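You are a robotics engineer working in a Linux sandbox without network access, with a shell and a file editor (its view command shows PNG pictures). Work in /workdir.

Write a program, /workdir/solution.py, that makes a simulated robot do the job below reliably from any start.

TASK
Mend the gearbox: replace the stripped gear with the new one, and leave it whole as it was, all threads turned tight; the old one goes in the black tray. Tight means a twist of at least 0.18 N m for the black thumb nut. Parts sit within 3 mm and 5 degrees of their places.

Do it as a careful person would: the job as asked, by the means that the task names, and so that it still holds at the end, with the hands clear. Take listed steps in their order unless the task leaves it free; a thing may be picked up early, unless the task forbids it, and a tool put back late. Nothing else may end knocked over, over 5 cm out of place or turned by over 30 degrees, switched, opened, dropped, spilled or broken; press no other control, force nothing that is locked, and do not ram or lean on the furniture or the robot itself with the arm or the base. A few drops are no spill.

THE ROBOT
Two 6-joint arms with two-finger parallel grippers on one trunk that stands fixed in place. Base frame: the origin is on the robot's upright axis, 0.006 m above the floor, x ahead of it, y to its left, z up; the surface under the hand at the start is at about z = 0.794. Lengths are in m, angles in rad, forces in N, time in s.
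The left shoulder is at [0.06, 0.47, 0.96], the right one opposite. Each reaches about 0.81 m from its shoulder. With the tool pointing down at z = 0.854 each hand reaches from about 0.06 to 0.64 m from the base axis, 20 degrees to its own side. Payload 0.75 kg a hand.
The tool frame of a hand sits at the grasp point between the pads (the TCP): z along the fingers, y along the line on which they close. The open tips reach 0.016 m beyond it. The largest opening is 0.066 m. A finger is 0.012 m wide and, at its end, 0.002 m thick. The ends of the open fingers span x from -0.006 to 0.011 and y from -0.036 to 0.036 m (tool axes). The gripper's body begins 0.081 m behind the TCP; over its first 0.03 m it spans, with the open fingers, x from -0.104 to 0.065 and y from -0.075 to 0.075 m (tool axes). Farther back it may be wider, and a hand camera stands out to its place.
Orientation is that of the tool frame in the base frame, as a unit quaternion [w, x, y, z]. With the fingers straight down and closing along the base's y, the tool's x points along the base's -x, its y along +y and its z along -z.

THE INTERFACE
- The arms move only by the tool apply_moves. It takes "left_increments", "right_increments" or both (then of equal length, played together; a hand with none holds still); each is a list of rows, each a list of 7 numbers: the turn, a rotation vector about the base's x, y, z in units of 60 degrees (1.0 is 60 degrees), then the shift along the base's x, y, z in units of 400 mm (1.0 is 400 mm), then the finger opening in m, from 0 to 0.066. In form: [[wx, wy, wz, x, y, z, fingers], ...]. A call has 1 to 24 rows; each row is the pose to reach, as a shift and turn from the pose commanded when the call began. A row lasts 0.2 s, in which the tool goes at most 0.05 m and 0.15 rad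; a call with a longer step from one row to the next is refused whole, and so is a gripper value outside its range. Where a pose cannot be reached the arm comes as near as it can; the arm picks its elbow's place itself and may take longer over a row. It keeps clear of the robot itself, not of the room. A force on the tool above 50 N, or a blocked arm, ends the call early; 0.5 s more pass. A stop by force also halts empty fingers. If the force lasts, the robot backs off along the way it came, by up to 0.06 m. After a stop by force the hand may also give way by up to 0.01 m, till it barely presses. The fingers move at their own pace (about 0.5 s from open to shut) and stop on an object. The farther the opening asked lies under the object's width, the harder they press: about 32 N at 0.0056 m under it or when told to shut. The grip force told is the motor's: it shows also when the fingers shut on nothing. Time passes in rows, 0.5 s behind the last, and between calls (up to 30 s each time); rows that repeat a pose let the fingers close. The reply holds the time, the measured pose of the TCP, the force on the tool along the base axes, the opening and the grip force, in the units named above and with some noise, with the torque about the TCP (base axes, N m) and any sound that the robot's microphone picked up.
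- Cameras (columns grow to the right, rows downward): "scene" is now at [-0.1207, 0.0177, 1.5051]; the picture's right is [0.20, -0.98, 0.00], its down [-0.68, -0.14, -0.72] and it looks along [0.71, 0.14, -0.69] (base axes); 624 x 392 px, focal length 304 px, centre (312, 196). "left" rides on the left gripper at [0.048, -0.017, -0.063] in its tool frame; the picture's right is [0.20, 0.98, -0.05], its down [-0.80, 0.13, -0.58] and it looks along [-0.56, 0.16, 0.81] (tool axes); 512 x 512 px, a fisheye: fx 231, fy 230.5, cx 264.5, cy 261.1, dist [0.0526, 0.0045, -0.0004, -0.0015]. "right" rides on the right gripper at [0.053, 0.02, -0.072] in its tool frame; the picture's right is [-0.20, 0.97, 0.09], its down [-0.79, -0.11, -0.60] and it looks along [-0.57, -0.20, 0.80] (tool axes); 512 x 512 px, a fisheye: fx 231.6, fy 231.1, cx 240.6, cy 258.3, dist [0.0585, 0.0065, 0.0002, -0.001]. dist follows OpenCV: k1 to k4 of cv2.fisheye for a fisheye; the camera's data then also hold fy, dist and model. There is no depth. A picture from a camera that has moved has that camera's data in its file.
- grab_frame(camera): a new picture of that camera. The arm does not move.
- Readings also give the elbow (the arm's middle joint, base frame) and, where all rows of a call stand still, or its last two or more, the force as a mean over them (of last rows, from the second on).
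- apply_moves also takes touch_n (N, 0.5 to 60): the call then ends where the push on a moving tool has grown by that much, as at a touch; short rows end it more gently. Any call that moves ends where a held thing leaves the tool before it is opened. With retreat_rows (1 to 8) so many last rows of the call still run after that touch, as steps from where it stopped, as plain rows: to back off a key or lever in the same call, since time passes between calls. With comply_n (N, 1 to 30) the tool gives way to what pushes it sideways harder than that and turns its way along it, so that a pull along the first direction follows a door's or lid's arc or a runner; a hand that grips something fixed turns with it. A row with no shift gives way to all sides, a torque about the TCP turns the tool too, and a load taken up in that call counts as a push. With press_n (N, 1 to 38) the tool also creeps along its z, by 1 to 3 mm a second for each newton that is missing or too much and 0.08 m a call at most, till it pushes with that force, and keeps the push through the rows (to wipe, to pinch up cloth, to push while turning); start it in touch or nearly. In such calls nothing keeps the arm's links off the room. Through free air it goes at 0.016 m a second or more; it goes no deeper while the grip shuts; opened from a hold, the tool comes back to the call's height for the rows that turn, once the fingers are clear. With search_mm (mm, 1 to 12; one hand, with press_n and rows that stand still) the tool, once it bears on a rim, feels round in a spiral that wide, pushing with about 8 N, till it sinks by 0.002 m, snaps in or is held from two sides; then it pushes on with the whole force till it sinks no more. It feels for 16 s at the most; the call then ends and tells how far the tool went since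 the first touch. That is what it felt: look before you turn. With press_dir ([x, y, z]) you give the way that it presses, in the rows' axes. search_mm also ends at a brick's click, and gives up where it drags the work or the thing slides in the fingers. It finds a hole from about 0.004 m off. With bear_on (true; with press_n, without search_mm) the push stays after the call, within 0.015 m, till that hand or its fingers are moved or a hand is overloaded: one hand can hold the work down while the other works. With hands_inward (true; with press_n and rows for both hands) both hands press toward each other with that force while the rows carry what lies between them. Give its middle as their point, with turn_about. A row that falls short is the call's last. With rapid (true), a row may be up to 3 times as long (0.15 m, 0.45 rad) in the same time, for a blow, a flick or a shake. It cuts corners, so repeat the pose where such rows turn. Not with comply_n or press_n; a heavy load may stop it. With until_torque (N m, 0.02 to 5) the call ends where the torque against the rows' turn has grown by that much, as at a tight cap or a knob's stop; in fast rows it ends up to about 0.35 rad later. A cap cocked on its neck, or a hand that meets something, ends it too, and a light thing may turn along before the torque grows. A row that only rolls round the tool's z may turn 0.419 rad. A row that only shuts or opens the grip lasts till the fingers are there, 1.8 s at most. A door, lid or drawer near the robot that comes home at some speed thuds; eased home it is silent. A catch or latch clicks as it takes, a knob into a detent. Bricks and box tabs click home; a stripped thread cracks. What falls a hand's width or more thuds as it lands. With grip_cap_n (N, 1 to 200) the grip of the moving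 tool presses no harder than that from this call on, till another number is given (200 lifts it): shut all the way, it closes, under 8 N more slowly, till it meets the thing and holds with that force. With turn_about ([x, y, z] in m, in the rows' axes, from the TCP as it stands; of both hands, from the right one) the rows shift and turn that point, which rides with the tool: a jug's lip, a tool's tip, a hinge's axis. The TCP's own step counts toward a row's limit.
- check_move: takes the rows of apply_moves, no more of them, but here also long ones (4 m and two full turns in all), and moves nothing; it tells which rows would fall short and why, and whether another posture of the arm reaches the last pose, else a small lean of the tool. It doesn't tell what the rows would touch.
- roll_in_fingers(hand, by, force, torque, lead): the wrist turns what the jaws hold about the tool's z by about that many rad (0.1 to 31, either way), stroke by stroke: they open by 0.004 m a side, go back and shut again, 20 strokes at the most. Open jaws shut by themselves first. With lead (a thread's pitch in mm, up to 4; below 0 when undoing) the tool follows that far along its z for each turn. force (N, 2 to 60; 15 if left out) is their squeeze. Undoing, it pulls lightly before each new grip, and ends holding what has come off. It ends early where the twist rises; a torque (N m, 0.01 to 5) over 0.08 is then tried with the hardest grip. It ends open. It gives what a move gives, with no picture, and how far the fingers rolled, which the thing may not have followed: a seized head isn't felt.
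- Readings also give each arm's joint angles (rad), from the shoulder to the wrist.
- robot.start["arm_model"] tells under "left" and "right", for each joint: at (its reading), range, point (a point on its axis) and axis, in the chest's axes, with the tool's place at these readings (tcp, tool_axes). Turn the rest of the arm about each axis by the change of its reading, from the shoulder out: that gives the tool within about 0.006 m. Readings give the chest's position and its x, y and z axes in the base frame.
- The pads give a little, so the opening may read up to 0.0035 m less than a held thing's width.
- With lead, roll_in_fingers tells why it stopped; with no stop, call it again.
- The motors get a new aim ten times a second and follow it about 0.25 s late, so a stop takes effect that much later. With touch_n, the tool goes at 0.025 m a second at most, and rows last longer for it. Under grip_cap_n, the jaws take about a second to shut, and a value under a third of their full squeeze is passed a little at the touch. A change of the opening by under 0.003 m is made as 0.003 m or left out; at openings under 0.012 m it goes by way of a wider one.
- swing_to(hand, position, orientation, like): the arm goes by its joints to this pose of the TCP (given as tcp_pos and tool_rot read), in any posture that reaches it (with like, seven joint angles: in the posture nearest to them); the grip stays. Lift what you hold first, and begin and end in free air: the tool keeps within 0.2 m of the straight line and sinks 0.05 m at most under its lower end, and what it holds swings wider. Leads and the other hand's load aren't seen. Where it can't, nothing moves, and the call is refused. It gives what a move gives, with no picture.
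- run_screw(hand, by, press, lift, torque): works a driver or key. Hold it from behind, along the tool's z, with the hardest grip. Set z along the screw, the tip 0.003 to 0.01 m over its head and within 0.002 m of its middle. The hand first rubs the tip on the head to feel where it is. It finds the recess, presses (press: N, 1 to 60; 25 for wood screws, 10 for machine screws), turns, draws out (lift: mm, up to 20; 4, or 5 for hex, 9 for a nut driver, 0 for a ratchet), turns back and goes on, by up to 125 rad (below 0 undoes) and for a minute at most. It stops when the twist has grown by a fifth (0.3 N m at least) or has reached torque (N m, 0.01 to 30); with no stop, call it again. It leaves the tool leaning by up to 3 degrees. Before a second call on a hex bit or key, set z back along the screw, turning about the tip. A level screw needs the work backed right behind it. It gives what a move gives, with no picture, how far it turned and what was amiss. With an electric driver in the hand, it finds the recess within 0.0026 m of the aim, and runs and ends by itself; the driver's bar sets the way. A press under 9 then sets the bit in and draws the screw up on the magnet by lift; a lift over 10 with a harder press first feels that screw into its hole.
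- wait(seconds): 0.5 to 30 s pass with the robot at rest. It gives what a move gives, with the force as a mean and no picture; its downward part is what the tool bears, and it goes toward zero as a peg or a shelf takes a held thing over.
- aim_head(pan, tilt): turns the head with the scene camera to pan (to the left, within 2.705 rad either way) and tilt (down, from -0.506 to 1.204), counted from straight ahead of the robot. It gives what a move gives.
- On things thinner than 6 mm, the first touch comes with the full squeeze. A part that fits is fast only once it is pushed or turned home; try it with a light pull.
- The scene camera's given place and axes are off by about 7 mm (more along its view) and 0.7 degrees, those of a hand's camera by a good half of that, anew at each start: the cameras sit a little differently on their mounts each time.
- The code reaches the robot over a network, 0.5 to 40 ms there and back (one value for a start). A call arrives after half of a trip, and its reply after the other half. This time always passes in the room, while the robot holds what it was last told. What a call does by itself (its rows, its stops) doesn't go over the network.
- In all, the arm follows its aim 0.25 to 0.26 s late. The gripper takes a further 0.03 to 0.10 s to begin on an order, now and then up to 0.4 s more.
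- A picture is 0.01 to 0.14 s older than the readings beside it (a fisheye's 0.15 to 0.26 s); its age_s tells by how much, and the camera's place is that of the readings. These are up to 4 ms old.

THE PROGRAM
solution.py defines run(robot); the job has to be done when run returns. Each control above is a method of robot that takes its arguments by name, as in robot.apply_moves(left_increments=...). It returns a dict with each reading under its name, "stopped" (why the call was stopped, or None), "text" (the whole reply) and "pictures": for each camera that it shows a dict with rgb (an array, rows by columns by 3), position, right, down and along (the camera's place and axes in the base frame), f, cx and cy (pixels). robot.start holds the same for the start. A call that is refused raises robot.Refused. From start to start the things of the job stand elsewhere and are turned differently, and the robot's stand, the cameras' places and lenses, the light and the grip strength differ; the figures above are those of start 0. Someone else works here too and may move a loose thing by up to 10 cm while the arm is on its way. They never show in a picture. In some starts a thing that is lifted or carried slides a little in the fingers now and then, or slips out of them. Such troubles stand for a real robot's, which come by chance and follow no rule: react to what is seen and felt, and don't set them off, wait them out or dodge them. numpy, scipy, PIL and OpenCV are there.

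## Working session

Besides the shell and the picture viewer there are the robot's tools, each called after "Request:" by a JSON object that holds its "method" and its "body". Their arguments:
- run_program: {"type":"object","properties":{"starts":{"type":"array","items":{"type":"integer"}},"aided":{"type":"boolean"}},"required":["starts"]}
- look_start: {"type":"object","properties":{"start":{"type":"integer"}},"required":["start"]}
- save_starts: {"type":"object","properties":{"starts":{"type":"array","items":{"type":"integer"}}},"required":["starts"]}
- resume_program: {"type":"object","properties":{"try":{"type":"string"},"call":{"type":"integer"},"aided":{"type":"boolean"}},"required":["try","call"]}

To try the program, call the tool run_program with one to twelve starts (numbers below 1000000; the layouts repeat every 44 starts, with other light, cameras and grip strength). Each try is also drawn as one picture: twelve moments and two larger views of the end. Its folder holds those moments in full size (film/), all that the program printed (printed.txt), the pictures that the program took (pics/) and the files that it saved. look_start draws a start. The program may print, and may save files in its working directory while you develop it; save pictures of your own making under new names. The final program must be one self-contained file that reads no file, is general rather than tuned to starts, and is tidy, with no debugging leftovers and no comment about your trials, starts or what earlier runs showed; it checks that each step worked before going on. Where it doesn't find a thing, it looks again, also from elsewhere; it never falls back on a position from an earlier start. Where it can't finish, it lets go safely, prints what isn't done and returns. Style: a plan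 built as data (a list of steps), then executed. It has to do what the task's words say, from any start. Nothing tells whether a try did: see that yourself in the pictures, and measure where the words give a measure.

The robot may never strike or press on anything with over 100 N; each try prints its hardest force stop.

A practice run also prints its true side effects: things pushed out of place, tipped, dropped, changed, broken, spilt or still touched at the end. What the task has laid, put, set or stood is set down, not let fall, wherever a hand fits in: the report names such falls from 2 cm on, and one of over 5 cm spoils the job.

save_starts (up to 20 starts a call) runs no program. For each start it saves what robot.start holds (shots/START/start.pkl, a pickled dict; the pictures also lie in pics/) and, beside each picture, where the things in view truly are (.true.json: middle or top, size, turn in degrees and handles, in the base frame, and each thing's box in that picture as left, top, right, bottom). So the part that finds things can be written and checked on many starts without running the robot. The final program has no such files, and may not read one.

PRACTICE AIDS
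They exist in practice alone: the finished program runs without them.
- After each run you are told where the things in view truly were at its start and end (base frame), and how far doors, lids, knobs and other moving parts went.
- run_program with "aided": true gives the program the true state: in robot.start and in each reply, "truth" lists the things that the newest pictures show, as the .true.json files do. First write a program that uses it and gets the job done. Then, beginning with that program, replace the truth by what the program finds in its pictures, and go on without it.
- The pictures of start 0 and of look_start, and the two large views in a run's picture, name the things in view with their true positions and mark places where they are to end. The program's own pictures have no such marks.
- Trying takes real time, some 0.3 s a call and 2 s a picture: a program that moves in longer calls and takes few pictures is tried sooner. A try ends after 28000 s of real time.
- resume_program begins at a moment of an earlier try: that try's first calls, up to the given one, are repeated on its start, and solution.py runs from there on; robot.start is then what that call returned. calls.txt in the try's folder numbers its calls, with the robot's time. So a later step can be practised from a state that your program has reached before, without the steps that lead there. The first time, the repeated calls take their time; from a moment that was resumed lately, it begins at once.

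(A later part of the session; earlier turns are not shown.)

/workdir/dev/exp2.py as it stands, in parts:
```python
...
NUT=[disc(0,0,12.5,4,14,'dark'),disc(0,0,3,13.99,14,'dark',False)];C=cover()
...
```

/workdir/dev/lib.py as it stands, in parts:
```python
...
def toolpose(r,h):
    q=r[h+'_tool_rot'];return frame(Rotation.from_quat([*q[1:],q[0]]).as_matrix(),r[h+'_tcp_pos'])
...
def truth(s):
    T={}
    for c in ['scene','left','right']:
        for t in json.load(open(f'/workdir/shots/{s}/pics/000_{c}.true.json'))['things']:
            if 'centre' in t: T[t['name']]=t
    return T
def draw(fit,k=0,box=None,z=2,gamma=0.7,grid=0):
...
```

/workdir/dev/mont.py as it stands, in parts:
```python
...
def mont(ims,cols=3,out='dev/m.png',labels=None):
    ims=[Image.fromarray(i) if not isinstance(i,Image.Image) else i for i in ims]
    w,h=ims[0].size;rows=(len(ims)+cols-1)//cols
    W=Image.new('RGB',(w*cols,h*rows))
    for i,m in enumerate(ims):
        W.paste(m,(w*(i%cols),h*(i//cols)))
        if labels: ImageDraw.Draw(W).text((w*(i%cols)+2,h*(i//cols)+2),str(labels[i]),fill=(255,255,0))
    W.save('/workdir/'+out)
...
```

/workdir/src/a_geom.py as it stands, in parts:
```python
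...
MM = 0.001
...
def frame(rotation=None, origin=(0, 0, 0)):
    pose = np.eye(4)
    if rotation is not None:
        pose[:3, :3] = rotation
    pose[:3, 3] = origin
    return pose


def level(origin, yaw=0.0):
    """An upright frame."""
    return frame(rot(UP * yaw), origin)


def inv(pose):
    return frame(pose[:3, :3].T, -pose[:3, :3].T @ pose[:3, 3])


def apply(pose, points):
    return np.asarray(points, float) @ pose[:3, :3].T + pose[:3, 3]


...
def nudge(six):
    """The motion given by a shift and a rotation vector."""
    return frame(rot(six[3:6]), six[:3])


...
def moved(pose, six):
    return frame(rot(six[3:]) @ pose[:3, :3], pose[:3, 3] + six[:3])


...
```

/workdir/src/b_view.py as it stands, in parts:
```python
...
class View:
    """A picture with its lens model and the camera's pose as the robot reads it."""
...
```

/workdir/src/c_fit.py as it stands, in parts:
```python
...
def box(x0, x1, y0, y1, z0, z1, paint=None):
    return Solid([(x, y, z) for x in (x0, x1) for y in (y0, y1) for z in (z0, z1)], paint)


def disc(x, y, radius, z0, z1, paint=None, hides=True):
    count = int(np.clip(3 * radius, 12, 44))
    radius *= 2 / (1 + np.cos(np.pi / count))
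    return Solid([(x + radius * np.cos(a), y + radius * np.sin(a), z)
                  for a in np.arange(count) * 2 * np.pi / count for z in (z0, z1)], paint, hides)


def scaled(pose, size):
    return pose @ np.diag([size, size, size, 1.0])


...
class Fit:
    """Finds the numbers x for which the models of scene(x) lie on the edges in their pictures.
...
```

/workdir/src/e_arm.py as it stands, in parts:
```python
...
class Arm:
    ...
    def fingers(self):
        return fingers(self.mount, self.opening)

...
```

View /workdir/dev/m.png

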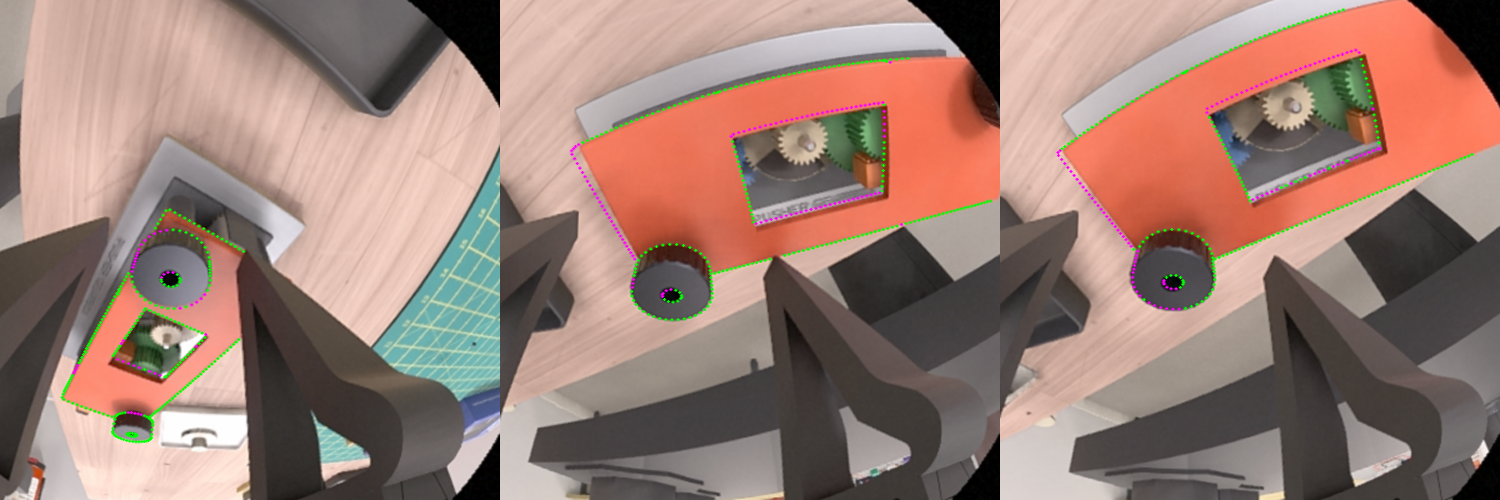

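```bash
cd /workdir && cat > dev/dims.py <<'E'
from lib import *
def refine(obs,prims,D,free,reaches=(6,4,3,2),rounds=2,pose_spread=(.002,.02)):
    """obs: (view, Bpose(model->cam, scaled), extra things); prims(D)-> list of ('box'|'disc',args,paint,hides)"""
    obs=[list(o) for o in obs];D=dict(D)
    def ext(p):
        a=p[1]
        return (np.array(a[0::2],float),np.array(a[1::2],float)) if p[0]=='box' else (np.array([a[0]-a[2],a[1]-a[2],a[3]]),np.array([a[0]+a[2],a[1]+a[2],a[4]]))
    for rd in range(rounds):
        P0=prims(D);S=[[box(*p[1],p[2])] if p[0]=='box' else [disc(*p[1],*p[2:])] for p in P0];E0=[ext(p) for p in P0]
        def affs(x):
            d=dict(D)
            for n,v in zip(free,x):d[n]+=v
            out=[]
            for p,(l0,h0) in zip(prims(d),E0):
                l,h=ext(p);s=(h-l)/(h0-l0);out.append(frame(np.diag(s),(l-s*l0)*MM))
            return out
        def pose(o,x):
            c=apply(o[1],[0,0,.04]);return frame(None,c)@nudge(x)@frame(None,-c)@o[1]
        nf=len(free)
        def scene(x):
            A=affs(x[:nf])
            out=[]
            for i,o in enumerate(obs):
                B=pose(o,x[nf+6*i:nf+6*i+6]);out.append((o[0],[(s,B@a) for s,a in zip(S,A)]+o[2],len(S)))
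            return out
        f=Fit(scene,[3]*nf+([pose_spread[0]]*3+[pose_spread[1]]*3)*len(obs),reaches if rd==0 else (3,2))
        D0=D;D=dict(D)
        for n,v in zip(free,f.x):D[n]+=v
        sc=(lambda s:(lambda x:s))([(v,list(t),c) for v,t,c in (lambda: (globals().update(), None))() and _sc(scene,f.x,D,D0,free)])
        for i,o in enumerate(obs):o[1]=pose(o,f.x[nf+6*i:nf+6*i+6])
        f.scene=sc
    print(' '.join(f'{n}={D[n]:.2f}({e:.2f})' for n,e in zip(free,f.doubt)),round(f.share,2))
    return D,f,obs
def _sc(scene,x,D,D0,free):
    x=x.copy();x[:len(free)]=0
    return scene(x)
E
cat > /tmp/b.py <<'E'
import sys;sys.path.insert(0,'dev')
from dims import *
exec(open('dev/exp2.py').read())
mounts=pickle.load(open('dev/mounts.pkl','rb'))
def prims(d):
    globals().update({'_'+k:v for k,v in d.items()})
    r=[('box',(-76,_a,-_W,_W,_cb,52),'red'),('box',(_b,76,-_W,_W,_cb,52),'red'),('box',(_a,_b,-_W,_c,_cb,52),'red'),('box',(_a,_b,_d,_W,_cb,52),'red'),
       ('box',(_x0,_x1,_y0,_y1,0,_pt),'any'),('box',(_fx0,_fx1,_fy0,_fy1,_pt,_ft),'dark')]
    for x,y,z in((_ax,_ay,_az),(_bx,_by,_bz)): r+=[('disc',(x,y,_nr,z+_nb,z+14),'black'),('disc',(x,y,_hr,z+13.99,z+14),'black',False)]
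    return r
import lib
_s=lib.strength;lib.strength=lambda p,c:_s('dark' if p=='black' else p,c)
D=dict(a=-34,b=14,c=-18,d=18,W=29,cb=47,x0=-90,x1=90,y0=-42,y1=42,pt=8,fx0=-76,fx1=76,fy0=-29,fy1=29,ft=12,ax=-64,ay=-19,az=53,bx=60,by=19,bz=53,nr=12.5,nb=4,hr=3)
for s,pics in((1,pickle.load(open('runs/005_start1/log.pkl','rb'))[1][16:]),(35,[p for i,p in enumerate(pickle.load(open('runs/007_start35/log.pkl','rb'))[0]) if i%14 in(0,1,2,4,5,7,8,10)])):
    T=truth(s);g=T['gearbox'];G=level((*g['centre'][:2],g['foot_top_z'][0]),np.radians(g['yaw']));k=(g['size'][0]+T['red gearbox cover']['size'][0])/.332
    obs=[]
    for h,r,c in pics:
        v=View(c['pictures'][h]);R=toolpose(r,h);m=mounts[s,h]
        def scene(x):
            B=inv(moved(R,x)@m)@scaled(G,k)
            return [(v,[(C,B)]+[(NUT,B@level((n[0]*MM,n[1]*MM,.053))) for n in [(-64,-19),(60,19)]]+fingers(m,.066),3)]
        f=Fit(scene,[.01]*3+[.08]*3,(25,25,16,10,6,3,2));obs.append((v,scene(f.x)[0][1][0][1],fingers(m,.066)))
    D,f,_=refine(obs,prims,D,list(D))
mont([draw(f,i,260,2) for i in(3,7,11)],3)
E
time python3 /tmp/b.py
```

```text
a=-34.00(0.06) b=15.21(0.14) c=-15.74(0.04) d=16.04(0.06) W=28.96(0.03) cb=49.83(0.16) x0=-88.87(0.08) x1=88.88(0.28) y0=-40.80(0.09) y1=40.83(0.14) pt=10.44(0.24) fx0=-76.02(0.08) fx1=75.81(0.46) fy0=-29.01(0.08) fy1=29.11(0.28) ft=14.13(0.52) ax=-64.31(0.05) ay=-18.84(0.05) az=53.32(0.11) bx=59.82(0.21) by=18.77(0.08) bz=53.30(0.16) nr=12.48(0.02) nb=4.92(0.10) hr=3.13(0.03) 0.93
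a=-34.27(0.07) b=14.19(0.08) c=-15.88(0.04) d=16.75(0.06) W=28.87(0.03) cb=47.75(0.09) x0=-89.24(0.13) x1=88.96(0.10) y0=-40.45(0.08) y1=41.58(0.15) pt=10.24(0.15) fx0=-76.03(0.16) fx1=76.01(0.13) fy0=-28.88(0.08) fy1=29.39(0.14) ft=14.09(0.22) ax=-64.25(0.08) ay=-19.24(0.05) az=52.30(0.10) bx=60.39(0.06) by=18.72(0.06) bz=52.02(0.10) nr=12.46(0.03) nb=4.58(0.09) hr=3.07(0.03) 0.87
real	0m12.630s
user	0m14.042s
sys	0m0.168s
```

View /workdir/dev/m.png

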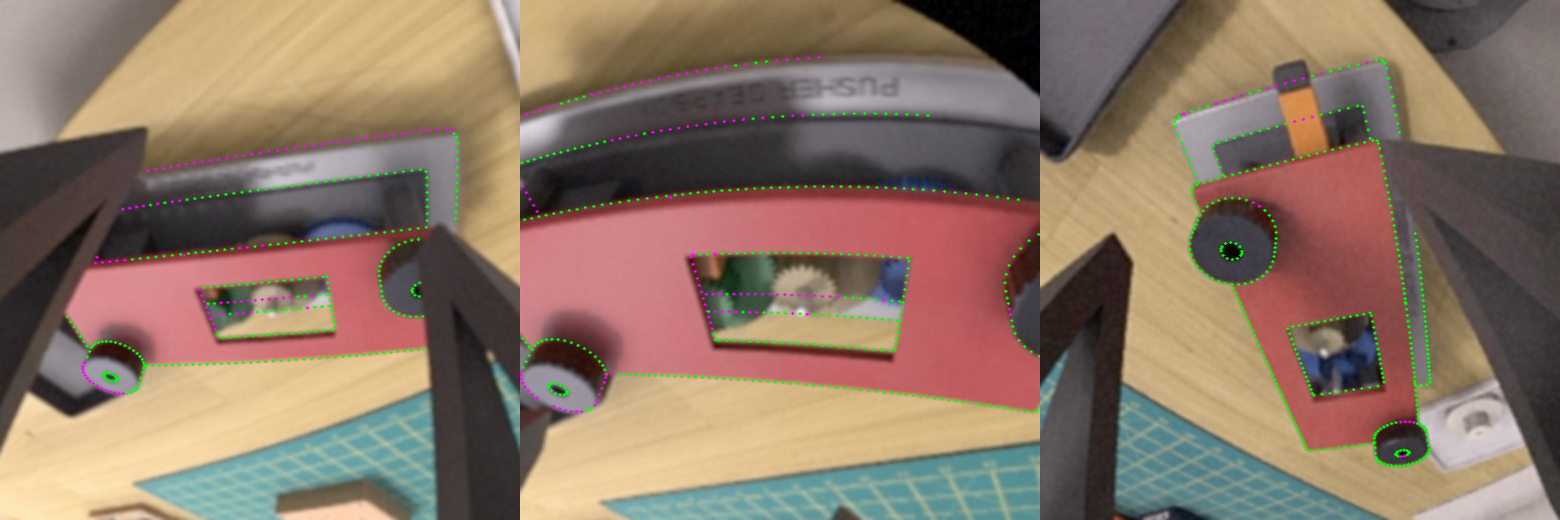

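```bash
cd /workdir && ls && wc -l src/* dev/*.py && cat src/a_geom.py src/b_view.py src/c_fit.py
```

```text
__pycache__
build.sh
dev
pics
runs
shots
solution.py
src
start0
   84 src/a_geom.py
   44 src/b_view.py
  170 src/c_fit.py
   20 src/d_models.py
  169 src/e_arm.py
   36 dev/dims.py
   27 dev/exp1.py
   52 dev/exp2.py
   54 dev/fingerfit.py
   19 dev/kin.py
   23 dev/lib.py
   25 dev/mont.py
   19 dev/note.py
   14 dev/reach.py
  756 total
import cv2
import numpy as np
from scipy import ndimage
from scipy.spatial import ConvexHull
from scipy.spatial.transform import Rotation

MM = 0.001
UP = np.array([0.0, 0.0, 1.0])
EDGE_NOISE = 0.7  # pixels


class Failure(Exception):
    """A step could not be done."""


# ---------------------------------------------------------------- geometry

def rot(vector):
    return cv2.Rodrigues(np.asarray(vector, float))[0]


def rotvec(matrix):
    return Rotation.from_matrix(matrix).as_rotvec()


def frame(rotation=None, origin=(0, 0, 0)):
    pose = np.eye(4)
    if rotation is not None:
        pose[:3, :3] = rotation
    pose[:3, 3] = origin
    return pose


def level(origin, yaw=0.0):
    """An upright frame."""
    return frame(rot(UP * yaw), origin)


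def inv(pose):
    return frame(pose[:3, :3].T, -pose[:3, :3].T @ pose[:3, 3])


def apply(pose, points):
    return np.asarray(points, float) @ pose[:3, :3].T + pose[:3, 3]


def shifted(pose, shift):
    return frame(pose[:3, :3], pose[:3, 3] + shift)


def nudge(six):
    """The motion given by a shift and a rotation vector."""
    return frame(rot(six[3:6]), six[:3])


def gap(goal, pose):
    """Shift and turn, in outer axes, that take pose to goal."""
    return np.r_[goal[:3, 3] - pose[:3, 3], rotvec(goal[:3, :3] @ pose[:3, :3].T)]


def moved(pose, six):
    return frame(rot(six[3:]) @ pose[:3, :3], pose[:3, 3] + six[:3])


def yaw_of(pose):
    return np.arctan2(pose[1, 0], pose[0, 0])


def tilt_of(pose):
    return np.arccos(np.clip(abs(pose[2, 2]), 0, 1))


def wrap(angle):
    return (angle + np.pi) % (2 * np.pi) - np.pi


def norm(vectors):
    return np.linalg.norm(vectors, axis=-1)


def unit(vectors):
    return vectors / np.maximum(norm(vectors), 1e-12)[..., None]


# ---------------------------------------------------------------- pictures

class View:
    """A picture with its lens model and the camera's pose as the robot reads it."""

    def __init__(self, picture):
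        self.rgb = cv2.GaussianBlur(picture["rgb"].astype(np.float32), (0, 0), 0.6)
        axes = np.column_stack([picture["right"], picture["down"], picture["along"]])
        self.pose = frame(Rotation.from_matrix(axes).as_matrix(), picture["position"])
        self.focal = np.array([picture["f"], picture.get("fy", picture["f"])])
        self.centre = np.array([picture["cx"], picture["cy"]]) - 0.5
        self.fisheye = picture.get("model") == "fisheye"
        self.dist = np.r_[np.asarray(picture["dist"])[::-1], 1.0] if self.fisheye else None

    def project(self, points):
        """Pixels of points given in the camera's axes."""
        if not self.fisheye:
            return points[..., :2] / np.maximum(points[..., 2:], 1e-6) * self.focal + self.centre
        side = np.maximum(np.hypot(points[..., 0], points[..., 1]), 1e-12)
        angle = np.minimum(np.arctan2(side, points[..., 2]), 1.6)
        bent = angle * np.polyval(self.dist, angle ** 2)
        return points[..., :2] * (bent / side)[..., None] * self.focal + self.centre

    def rays(self, pixels):
        """Unit rays, in the camera's axes, through pixels."""
        flat = (np.asarray(pixels, float) - self.centre) / self.focal
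        bent = np.maximum(norm(flat), 1e-12)
        angle = np.arctan(bent)
        for _ in range(8 if self.fisheye else 0):
            angle = bent / np.polyval(self.dist, np.minimum(angle, 1.4) ** 2)
        return np.concatenate([flat * (np.sin(angle) / bent)[..., None], np.cos(angle)[..., None]], -1)

    def shows(self, pixels, margin=6):
        size = np.array(self.rgb.shape[1::-1])
        inside = np.all((pixels > margin) & (pixels < size - 1 - margin), -1)
        return inside & (norm(pixels - self.centre) < 245 - margin) if self.fisheye else inside

    def sample(self, pixels, image=None):
        """Colours at a two-dimensional array of pixels."""
        image = self.rgb if image is None else image
        return cv2.remap(image, pixels.astype(np.float32), None, cv2.INTER_LINEAR,
                         borderMode=cv2.BORDER_REPLICATE)


def strength(paint, rgb):
    """How strongly colours show a paint; it drops by about 1 across the outline of such a part."""
    r, g, b = np.moveaxis(np.log(rgb + 12.0), -1, 0)
    if paint == "red":
        return 1.6 * (r - g)
    if paint == "orange":
        return 0.9 * (r - g) + 0.6 * (r - b)
    if paint == "green":
        return 2.5 * (g - np.maximum(r, b))
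    if paint == "blue":
        return 1.5 * (b - r)
    light = (r + g + b) / 3
    return -light if paint == "dark" else light


class Solid:
    """A convex piece of a model. With a paint its outline is matched; without, it only hides."""

    def __init__(self, corners, paint=None, hides=True):
        corners = np.asarray(corners, float) * MM
        hull = ConvexHull(corners)
        self.paint, self.hides, self.middle = paint, hides, corners.mean(0)
        self.radius = norm(corners - self.middle).max()
        self.planes = np.unique(hull.equations.round(8) + 0.0, axis=0)
        pairs = [(i, j, np.delete(hull.simplices[i], k))
                 for i, row in enumerate(hull.neighbors) for k, j in enumerate(row)
                 if i < j and hull.equations[i, :3] @ hull.equations[j, :3] < 0.9999]
        self.faces = hull.equations[[(i, j) for i, j, _ in pairs]]
        self.ends = corners[[ends for _, _, ends in pairs]]

    def outline(self, eye):
        """Points and directions along the outline as seen from eye."""
        facing = self.faces @ np.r_[eye, 1.0] > 0
        ends = self.ends[facing[:, 0] != facing[:, 1]]
        spans = ends[:, 1] - ends[:, 0]
        counts = np.maximum(np.round(norm(spans) / (0.017 * norm(eye - self.middle))), 1).astype(int)
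        edge = np.repeat(np.arange(len(ends)), counts)
        part = (np.arange(len(edge)) - (np.cumsum(counts) - counts)[edge] + 0.5) / counts[edge]
        return ends[edge, 0] + part[:, None] * spans[edge], unit(spans)[edge]

    def blocks(self, eye, points, beyond=1.0):
        """Which sight lines from eye to the points, stretched by the factor beyond, meet this solid."""
        rays = points - eye
        near = norm(np.cross(unit(rays), self.middle - eye)) < self.radius
        slope = rays[near] @ self.planes[:, :3].T
        cut = -(self.planes @ np.r_[eye, 1.0]) / np.where(abs(slope) < 1e-12, 1e-12, slope)
        enter = np.where(slope < 0, cut, 0).max(1, initial=0)
        leave = np.where(slope >= 0, cut, beyond).min(1, initial=beyond)
        near[near] = leave - enter > 1e-3
        return near


def box(x0, x1, y0, y1, z0, z1, paint=None):
    return Solid([(x, y, z) for x in (x0, x1) for y in (y0, y1) for z in (z0, z1)], paint)


def disc(x, y, radius, z0, z1, paint=None, hides=True):
    count = int(np.clip(3 * radius, 12, 44))
    radius *= 2 / (1 + np.cos(np.pi / count))
    return Solid([(x + radius * np.cos(a), y + radius * np.sin(a), z)
                  for a in np.arange(count) * 2 * np.pi / count for z in (z0, z1)], paint, hides)


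def scaled(pose, size):
    return pose @ np.diag([size, size, size, 1.0])


def hidden(things, points, paint=None):
    """Which points (camera axes) lie behind the things, or with a paint: in line with that paint."""
    mask = np.zeros(len(points), bool)
    for solids, pose in things:
        back = np.linalg.inv(pose)
        local = apply(back, points)
        for solid in solids:
            if solid.hides and paint in (None, solid.paint):
                mask |= solid.blocks(back[:3, 3], local, 1.0 if paint is None else 3.0)
    return mask


def match_outline(view, things, index, reach):
    """Pairs the visible outline points of one thing with the picture's edges within reach pixels.

    Returns the model points, the edge pixels, the outward normals and the weights (0: no edge).
    """
    solids, pose = things[index]
    eye = np.linalg.inv(pose)[:3, 3]
    found = [(np.zeros((0, 3)), np.zeros((0, 2)), np.zeros((0, 2)), np.zeros(0))]
    for paint, body in sorted({(s.paint, s.hides) for s in solids if s.paint}):
        lines = [(*s.outline(eye), s.middle) for s in solids if (s.paint, s.hides) == (paint, body)]
        points = np.vstack([line[0] for line in lines])
        seen = apply(pose, points)
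        along = np.vstack([line[1] for line in lines]) @ pose[:3, :3].T
        outward = np.vstack([line[0] - line[2] for line in lines]) @ pose[:3, :3].T
        across = unit(np.cross(along, seen))
        across *= (np.sign((across * outward).sum(1)) * norm(seen) / view.focal[0])[:, None]
        keep = view.shows(view.project(seen)) & ~hidden(things, 0.995 * seen + 0.3 * across)
        if body:
            others = things[:index] + things[index + 1:]
            keep &= ~hidden(things, seen + 2.5 * across, paint)
            keep &= ~hidden(others, 0.97 * seen + 2.5 * across) & ~hidden(others, 0.97 * seen - 2.5 * across)
        if not keep.any():
            continue
        points, seen, along, across = points[keep], seen[keep], along[keep], across[keep]
        pixels = view.project(seen)
        tangent = unit(view.project(seen + 1e-4 * along) - pixels)
        normal = tangent[:, ::-1] * [1, -1]
        normal *= np.sign((normal * (view.project(seen + across) - pixels)).sum(1))[:, None]
        offset, weight = find_edges(view, pixels, normal, tangent, paint, reach)
        found.append((points, pixels + offset[:, None] * normal, normal, weight))
    return [np.concatenate(column) for column in zip(*found)]


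def find_edges(view, pixels, normal, tangent, paint, reach):
    """Where the paint ends along each normal, in pixels, and how clear that edge is."""
    steps = np.arange(-reach - 4.0, reach + 4.01, 0.5)
    line = pixels[:, None] + steps[None, :, None] * normal[:, None]
    colours = np.mean([view.sample(line + side * tangent[:, None]) for side in (-1, 0, 1)], 0)
    value = strength(paint, colours)
    drop = np.roll(value, 3, 1) - np.roll(value, -3, 1)
    change = np.roll(colours, 1, 1) - np.roll(colours, -1, 1)
    if paint == "any":
        logs = np.log(colours + 12.0)
        step = np.roll(logs, 3, 1) - np.roll(logs, -3, 1)
        drop = abs(drop) + 2 * norm(step - step.mean(2, keepdims=True))
    score = np.minimum(drop, 0.5 + 0.3 * drop) * (1 - 0.5 * (steps / (reach + 0.5)) ** 2)
    best = np.where(abs(steps) <= reach, score, -9).argmax(1)
    rows = np.arange(len(pixels))
    slope = (change * unit(colours[rows, best - 4] - colours[rows, best + 4])[:, None]).sum(2)
    offset = steps[best]
    for _ in range(3):
        mass = np.maximum(slope[:, 1:-1], 0) ** 2 * np.exp(-0.5 * ((steps[1:-1] - offset[:, None]) / 1.2) ** 2)
        offset = (mass @ steps[1:-1] + 1e-9 * offset) / (mass.sum(1) + 1e-9)
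    return offset, np.clip((drop[rows, best] - 0.08) / 0.25, 0, 1)


class Fit:
    """Finds the numbers x for which the models of scene(x) lie on the edges in their pictures.

    scene(x) gives (view, things, count) for each picture: things are (solids, pose in the camera's
    axes), and the first count of them are matched. spread is how far x is expected to be from zero.
    """

    def __init__(self, scene, spread, reaches=(10, 6, 3, 2), start=None):
        spread = np.asarray(spread, float)
        self.scene, self.x = scene, np.zeros(len(spread)) if start is None else np.array(start, float)
        for reach in reaches:
            self.matches = [[match_outline(view, things, i, reach) for i in range(count)]
                            for view, things, count in scene(self.x)]
            weight = np.concatenate([match[3] for row in self.matches for match in row])
            misses = self.misses(self.x)
            slopes = np.column_stack([(self.misses(self.x + 1e-3 * step) - misses) / 1e-3
                                      for step in np.diag(spread)])
            step = np.zeros(len(spread))
            for soft in (reach, 0.5 * reach, 0.3 * reach, 0.25 * reach, 0.25 * reach):
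                trust = weight / (1 + ((misses + slopes @ step) / soft) ** 2) / EDGE_NOISE ** 2
                normal = slopes.T @ (slopes * trust[:, None]) + np.eye(len(spread))
                step = -np.linalg.solve(normal, slopes.T @ (trust * misses) + self.x / spread)
            self.x = self.x + step * spread
        self.doubt = np.sqrt(np.diag(np.linalg.inv(normal))) * spread
        good = (abs(self.misses(self.x)) < 1.2) & (weight > 0.2)
        sizes = np.cumsum([len(match[3]) for row in self.matches for match in row])
        self.good = np.split(good, sizes[:-1])
        self.support, self.share = good.sum(), good.sum() / max(len(good), 1)

    def misses(self, x):
        return np.concatenate([((view.project(apply(pose, points)) - edges) * normals).sum(1)
                               for (view, things, _), row in zip(self.scene(x), self.matches)
                               for (_, pose), (points, edges, normals, _) in zip(things, row)])
```

```bash
cd /workdir && cat src/d_models.py src/e_arm.py dev/note.py dev/exp2.py dev/lib.py dev/dims.py build.sh
```

```text
# ---------------------------------------------------------------- models (mm)

def finger(side, paint):
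    """One finger, in tool axes, with its pad at y = 0."""
    blade = [(11, 0, 16), (-0.9, 0, 16), (8.8, 2.15, 16), (-0.9, 2, 16),
             (17.9, 21.6, -29.2), (21, 1.5, -29.2), (-17.2, 4.4, -29.2), (-15, 20, -29.2)]
    knuckle = [(x, y, z) for x, z in ((-17, -29), (20, -29), (34, -37), (40, -50), (30, -66), (-30, -66))
               for y in (4.5, 26)]
    flip = np.array([1, side, 1])
    return [Solid(blade * flip, paint), Solid(knuckle * flip)]


FINGERS = {side: finger(side, "dark") for side in (1, -1)}


def fingers(mount, opening):
    """Both fingers as things in the axes of the hand's camera."""
    return [(FINGERS[side], inv(mount) @ frame(None, (0, side * opening / 2, 0))) for side in (1, -1)]


# ---------------------------------------------------------------- arms

JOINTS = [0, 1, 3, 4, 5, 6]
STIFFNESS = np.array([80.0, 80.0, 80.0, 10.0, 10.0, 10.0])  # N m per rad
JUMP = np.array([2.0, 7.0, 7.0, 7.0, 7.0, 7.0]) * 1e-3  # how far a joint slips once it breaks loose, rad
ELBOW_LEAST = 0.35
LEAN_FIRST = np.array([1, 1, 1, 0.02, 0.02, 0.02])
WIDE = 0.066
DOWN = np.diag([-1.0, 1.0, -1.0])


def pointing_down(position, yaw):
    """A tool pose with the fingers down and the camera looking along yaw."""
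    return frame(rot(UP * yaw) @ DOWN, position)


class Arm:
    """One arm: its kinematics, its friction and what is known about its true pose."""

    def __init__(self, robot, side):
        self.robot, self.side = robot, side
        model, chest = robot.start["arm_model"][side], np.array(robot.start["chest position"])
        self.axes = unit(np.array(model["axis"])[JOINTS])
        self.pivots = np.array(model["point"])[JOINTS] + chest
        self.zero, self.limits = np.array(model["at"])[JOINTS], np.array(model["range"])[JOINTS]
        self.tool = frame(Rotation.from_matrix(np.array(model["tool_axes"]).T).as_matrix(), model["tcp"] + chest)
        self.shoulder = self.pivots[1]
        self.band = np.array([2.5, 20.0, 9.0, 4.0, 4.0, 4.0]) * 1e-3  # lag that friction causes, rad
        self.lag = np.zeros(6)  # how far each joint's command is ahead of the joint
        self.error = np.zeros(6)
        self.jaws = WIDE
        self.finger_views = []
        self.take(robot.start)
        self.given_mount = inv(self.read) @ View(robot.start["pictures"][side]).pose
        self.mount = self.given_mount

    def forward(self, angles):
        """The tool's pose and the Jacobian at these joint angles."""
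        pose, axes, pivots = np.eye(4), [], []
        for axis, pivot, angle in zip(self.axes, self.pivots, angles - self.zero):
            axes.append(pose[:3, :3] @ axis)
            pivots.append(apply(pose, pivot))
            turn = rot(axis * angle)
            pose = pose @ frame(turn, pivot - turn @ pivot)
        pose = pose @ self.tool
        return pose, np.hstack([np.cross(axes, pose[:3, 3] - pivots), axes]).T

    def solve(self, goal, angles):
        """Joint angles near the given ones that reach goal, or come near it with the elbow still bent."""
        for _ in range(30):
            pose, jacobian = self.forward(angles)
            miss = gap(goal, pose)
            if norm(miss) < 1e-5:
                break
            step = np.linalg.solve(jacobian.T @ jacobian + 1e-5 * np.eye(6), jacobian.T @ miss)
            if angles[2] + step[2] < ELBOW_LEAST:
                step[2] = ELBOW_LEAST - angles[2]
                rest = np.arange(6) != 2
                step[rest] = np.linalg.lstsq(jacobian[:, rest] * LEAN_FIRST[:, None],
                                             (miss - jacobian[:, 2] * step[2]) * LEAN_FIRST, rcond=None)[0]
            angles = angles + step * min(1.0, 0.4 / max(abs(step).max(), 1e-9))
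            if norm(step) < 1e-5:
                break
        return angles

    def take(self, reply):
        """Takes in the readings of a reply."""
        self.reply = reply
        position = np.array(reply[self.side + "_tcp_pos"])
        angles = np.array(reply[self.side + "_joint angles"])[JOINTS]
        pose, jacobian = self.forward(angles)
        self.angles = angles + np.linalg.pinv(jacobian[:3]) @ (position - pose[:3, 3])
        self.read, self.jacobian = self.forward(self.angles)
        self.opening = reply[self.side + "_opening"]

    @property
    def pose(self):
        """The best knowledge of the tool's true pose."""
        return moved(self.read, self.error)

    def follow(self, path, **options):
        """Commands a list of joint angles, in as many rows and calls as that takes."""
        last, rows = self.angles + self.lag, []
        origin = self.forward(last)[0]
        for angles in path:
            six = gap(self.forward(angles)[0], self.forward(last)[0])
            count = int(max(norm(six[:3]) / 0.044, norm(six[3:]) / 0.135)) + 1
            rows += [self.forward(last + (angles - last) * k / count)[0] for k in range(1, count + 1)]
            last = angles
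        for first in range(0, len(rows), 24):
            steps = [gap(row, origin) for row in rows[first:first + 24]]
            steps = [np.r_[step[3:] / np.radians(60), step[:3] / 0.4, self.jaws].tolist() for step in steps]
            self.take(self.robot.apply_moves(**{self.side + "_increments": steps}, **options))
            origin = rows[first + len(steps) - 1]
        self.lag = last - self.angles
        self.flicked = np.zeros(6, bool)

    def relax(self):
        """In free air, a lag beyond friction is an error in the reckoned command: drop it."""
        self.lag = np.clip(self.lag, -self.band, self.band)

    def go(self, *goals, pace=0.03):
        """Moves through free air along straight lines, leading each joint by its friction."""
        angles, lag, origin, path = self.angles, self.lag, self.read, []
        for goal in goals:
            goal = moved(goal, -self.error)
            six = gap(goal, origin)
            count = int(max(norm(six[:3]) / pace, norm(six[3:]) / 0.12)) + 1
            for k in range(1, count + 1):
                ahead = self.solve(moved(origin, six * k / count), angles)
                lag = np.clip(lag + 4 * (ahead - angles) * self.band / JUMP, -self.band, self.band)
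                angles = ahead
                path.append(angles + lag)
            origin = goal
        self.follow(path)
        self.relax()

    def trim(self, goal, tolerance, point=(0, 0, 0), landing=0.0):
        """Brings a point of the tool over its goal with the wrist alone, which has the least friction."""
        for _ in range(12):
            lever = self.pose[:3, :3] @ point
            slopes = self.jacobian[:3] + np.cross(self.jacobian[3:].T, lever).T
            miss = apply(goal, point) - apply(self.pose, point)
            if landing:
                miss -= slopes[:, 1] * miss[2] / slopes[2, 1]
            note("trim", miss * 1000, self.lag * 1000)
            if norm(miss[:2]) < tolerance:
                return True
            need = np.zeros(6)
            need[3:5] = np.linalg.solve(slopes[:2, 3:5], miss[:2])
            active = abs(need) * norm(slopes[:2].T) > 0.65 * tolerance
            self.lag = np.where(active & self.flicked, 0.3 * need, self.lag)
            end = self.angles + np.where(active, need, self.lag)
            away = end - active * 0.025
            self.follow([away, away, end, end])
            self.flicked = active
        return False

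    def reach(self, goal, tolerance=0.6 * MM, height=1.2 * MM, **trim):
        """Moves to goal and corrects what friction leaves."""
        for _ in range(6):
            self.go(goal, pace=0.012)
            miss = gap(goal, self.pose)
            note("reach", miss * 1000, self.lag * 1000)
            if abs(miss[2]) < height and norm(miss[:2]) < 2.5 * MM:
                break
        return self.trim(goal, tolerance, **trim)

    def grip(self, opening, force=200):
        self.jaws = opening
        self.follow([self.angles + self.lag] * 4, grip_cap_n=force)

    def look(self):
        """A picture of the hand's camera, taken once the arm is at rest."""
        self.take(self.robot.wait(seconds=0.5))
        return View(self.robot.grab_frame(camera=self.side)["pictures"][self.side])

    def fingers(self):
        return fingers(self.mount, self.opening)

    def calibrate(self, view):
        """Finds where the camera truly sits from the fingers' outlines in all such views so far."""
        self.finger_views.append((view, self.opening))
        fit = Fit(lambda x: [(v, fingers(moved(self.given_mount, x), opening), 2) for v, opening in self.finger_views],
                  [4 * MM] * 3 + [0.005] * 3, (45, 30, 16, 8, 4, 2, 2))
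        self.mount = moved(self.given_mount, fit.x)
        return fit


import pickle
np.set_printoptions(precision=1,suppress=True,linewidth=200)
_LOG=[];_PICS=[]
def note(*a):
    with open('log.txt','a') as f: print(f'[{Spy.n}]',*a,file=f)
class Spy:
    n=0
    def __init__(s,r): s.r=r;s.start=r.start;s.Refused=r.Refused;s.last=r.start
    def __getattr__(s,k):
        def f(**a):
            r=getattr(s.r,k)(**a);Spy.n+=1
            if k=='grab_frame': _PICS.append((Spy.n,a['camera'],s.last,r))
            else:
                s.last=r;_LOG.append((Spy.n,k,a,r))
                ex=[l for l in r['text'].split('\n') if not l.startswith(('t:','left_','right_','chest','head ','left joints allow','right joints allow','stops so far','stopped in row'))]
                if ex or r['stopped']: note('REPLY',k,r['stopped'],ex)
            return r
        return f
def dump(extra=None): pickle.dump((_LOG,_PICS,extra),open('log.pkl','wb'))
def cover(a=-34,b=14,c=-16,d=18,L=76,W=29,t=5):
    return [box(-L,a,-W,W,52-t,52,'red'),box(b,L,-W,W,52-t,52,'red'),box(a,b,-W,c,52-t,52,'red'),box(a,b,d,W,52-t,52,'red')]
NUT=[disc(0,0,12.5,4,14,'dark'),disc(0,0,3,13.99,14,'dark',False)];C=cover()
def run(robot):
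    robot=Spy(robot)
    try: main(robot)
    finally: dump(robot.start)
def main(robot):
    T={t['name']:t for t in robot.start['truth'] if 'centre' in t}
    g=T['gearbox'];G=level((*g['centre'][:2],g['foot_top_z'][0]),np.radians(g['yaw']));k=(g['size'][0]+T['red gearbox cover']['size'][0])/.332
    A={s:Arm(robot,s) for s in('left','right')}
    for h,a in A.items():
        f=a.calibrate(View(robot.start['pictures'][h]));note(h,f.x*1000,f.support,f.share)
    a=A['left'];A['right'].go(pointing_down([0.22,-0.27,1.05],0))
    Gs=scaled(G,k);yaw=yaw_of(G)
    def at(x,y,z,w): return pointing_down(apply(Gs,np.array([x,y,z])*MM),yaw+w)
    nuts=[(-64,-19),(60,19)]
    def see():
        v=a.look();R=a.read
        def scene(x):
            B=inv(moved(R,x)@a.mount)@Gs
            return [(v,[(C,B)]+[(NUT,B@level((n[0]*MM,n[1]*MM,.0525))) for n in nuts]+a.fingers(),1+len(nuts))]
        f=Fit(scene,[.01]*3+[.08]*3,(25,16,10,6,3,2) if not a.error.any() else (6,3,2),a.error);a.error=f.x
        note('see',f.x*1000,f.support,f.share)
        note([(t['name'],t['centre'],t['yaw'],t['tilt']) for t in _PICS[-1][-1]['truth'] if t['name'] in('gearbox','black thumb nut','red gearbox cover')])
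    for n,park in zip(list(nuts),[(-100,90),(-55,100)]):
        a.go(at(*n,110,0.3));see()
        a.go(at(*n,90,0.3));see()
        a.jaws=.045
        a.reach(shifted(at(*n,52,0.3),UP*.019));see()
        a.grip(0,15);note('held',a.opening,a.reply['left_grip_force'],a.pose[:3,3]*1000);see()
        for i in range(2):
            r=robot.roll_in_fingers(hand='left',by=-31,force=25,lead=-2.5);a.take(r)
            note('rolled',r['t'],a.opening,a.pose[:3,3]*1000,a.angles);see()
            if r['left_grip_force']>3:break
        a.lag*=0;a.grip(0,15)
        a.go(shifted(a.pose,UP*.03));nuts.remove(n);see()
        w=yaw_of(a.pose)+np.pi-yaw
        a.go(at(*park,100,w),at(*park,30,w));see()
        a.reach(shifted(at(*park,0,w),UP*.019));a.grip(.045);see()
        a.jaws=WIDE;a.go(at(*park,110,w))
        for w in np.linspace(wrap(w-.7)+.7,.3,3)[1:]:a.go(at(*park,110,w))
    for w in(1.5,-1,0):
        a.go(at(-10,0,100,w));see()
    a.reach(at(-5,0,75,0));see();a.reach(shifted(at(-5,0,49,0),UP*.008));see()
    a.grip(0,20);note('held',a.opening);see()
    a.go(shifted(a.pose,UP*.02),pace=.01);a.look()
    a.go(shifted(a.pose,UP*.03),pace=.01);a.look()
    a.go(at(0,100,110,0),at(30,100,30,0));a.look()
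    a.go(at(30,100,16,0));a.grip(WIDE);a.go(at(30,100,110,0))
    for x,y,z,w,lean in[(0,0,90,0,0),(-20,0,75,0,0),(30,0,80,0,0),(0,0,90,1.57,0),(40,0,80,1.57,0),(-40,0,80,1.57,0),(20,-20,75,1.57,.5),(0,0,90,3.14,0),(40,0,80,3.14,0),(0,0,90,1,0),(0,0,90,-1.57,0),(30,0,80,-1.57,0),(-40,0,80,-1.57,0)]:
        a.go(at(x,y,z,w)@nudge([0,0,0,0,-lean,0]));a.look()
import sys,glob,pickle,json
sys.path.insert(0,'/workdir/dev')
for _f in sorted(glob.glob('/workdir/src/[a-y]_*.py')): exec(compile(open(_f).read(),_f,'exec'))
from mont import mont,zoom
np.set_printoptions(precision=2,suppress=True,linewidth=200)
def toolpose(r,h):
    q=r[h+'_tool_rot'];return frame(Rotation.from_quat([*q[1:],q[0]]).as_matrix(),r[h+'_tcp_pos'])
def start(s): return pickle.load(open(f'/workdir/shots/{s}/start.pkl','rb'))
def truth(s):
    T={}
    for c in ['scene','left','right']:
        for t in json.load(open(f'/workdir/shots/{s}/pics/000_{c}.true.json'))['things']:
            if 'centre' in t: T[t['name']]=t
    return T
def draw(fit,k=0,box=None,z=2,gamma=0.7,grid=0):
    view,things,_=fit.scene(fit.x)[k];pts=[];allp=[]
    for (s,pose),(P,E,N,W) in zip(things,fit.matches[k]):
        p=view.project(apply(pose,P));m=abs(((p-E)*N).sum(1));ok=(m<1.2)&(W>.2)
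        pts+=[(p[ok],(0,255,0)),(p[~ok],(255,0,255))];allp.append(p)
    if box is None: box=(0,0,512,512)
    if isinstance(box,int):
        a=np.vstack(allp);c=np.clip(((a.min(0)+a.max(0))/2 if len(a) else np.array([256,256])).astype(int),box//2,512-box//2);box=(c[0]-box//2,c[1]-box//2,c[0]+box//2,c[1]+box//2)
    return zoom(view.rgb,box,z,gamma,grid,pts)
from lib import *
def refine(obs,prims,D,free,reaches=(6,4,3,2),rounds=2,pose_spread=(.002,.02)):
    """obs: (view, Bpose(model->cam, scaled), extra things); prims(D)-> list of ('box'|'disc',args,paint,hides)"""
    obs=[list(o) for o in obs];D=dict(D)
    def ext(p):
        a=p[1]
        return (np.array(a[0::2],float),np.array(a[1::2],float)) if p[0]=='box' else (np.array([a[0]-a[2],a[1]-a[2],a[3]]),np.array([a[0]+a[2],a[1]+a[2],a[4]]))
    for rd in range(rounds):
        P0=prims(D);S=[[box(*p[1],p[2])] if p[0]=='box' else [disc(*p[1],*p[2:])] for p in P0];E0=[ext(p) for p in P0]
        def affs(x):
            d=dict(D)
            for n,v in zip(free,x):d[n]+=v
            out=[]
            for p,(l0,h0) in zip(prims(d),E0):
                l,h=ext(p);s=(h-l)/(h0-l0);out.append(frame(np.diag(s),(l-s*l0)*MM))
            return out
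        def pose(o,x):
            c=apply(o[1],[0,0,.04]);return frame(None,c)@nudge(x)@frame(None,-c)@o[1]
        nf=len(free)
        def scene(x):
            A=affs(x[:nf])
            out=[]
            for i,o in enumerate(obs):
                B=pose(o,x[nf+6*i:nf+6*i+6]);out.append((o[0],[(s,B@a) for s,a in zip(S,A)]+o[2],len(S)))
            return out
        f=Fit(scene,[3]*nf+([pose_spread[0]]*3+[pose_spread[1]]*3)*len(obs),reaches if rd==0 else (3,2))
        D0=D;D=dict(D)
        for n,v in zip(free,f.x):D[n]+=v
        sc=(lambda s:(lambda x:s))([(v,list(t),c) for v,t,c in (lambda: (globals().update(), None))() and _sc(scene,f.x,D,D0,free)])
        for i,o in enumerate(obs):o[1]=pose(o,f.x[nf+6*i:nf+6*i+6])
        f.scene=sc
    print(' '.join(f'{n}={D[n]:.2f}({e:.2f})' for n,e in zip(free,f.doubt)),round(f.share,2))
    return D,f,obs
def _sc(scene,x,D,D0,free):
    x=x.copy();x[:len(free)]=0
    return scene(x)
#!/bin/bash
cd /workdir; cat src/[a-y]_*.py "$@" > solution.py; python3 -m py_compile solution.py
```

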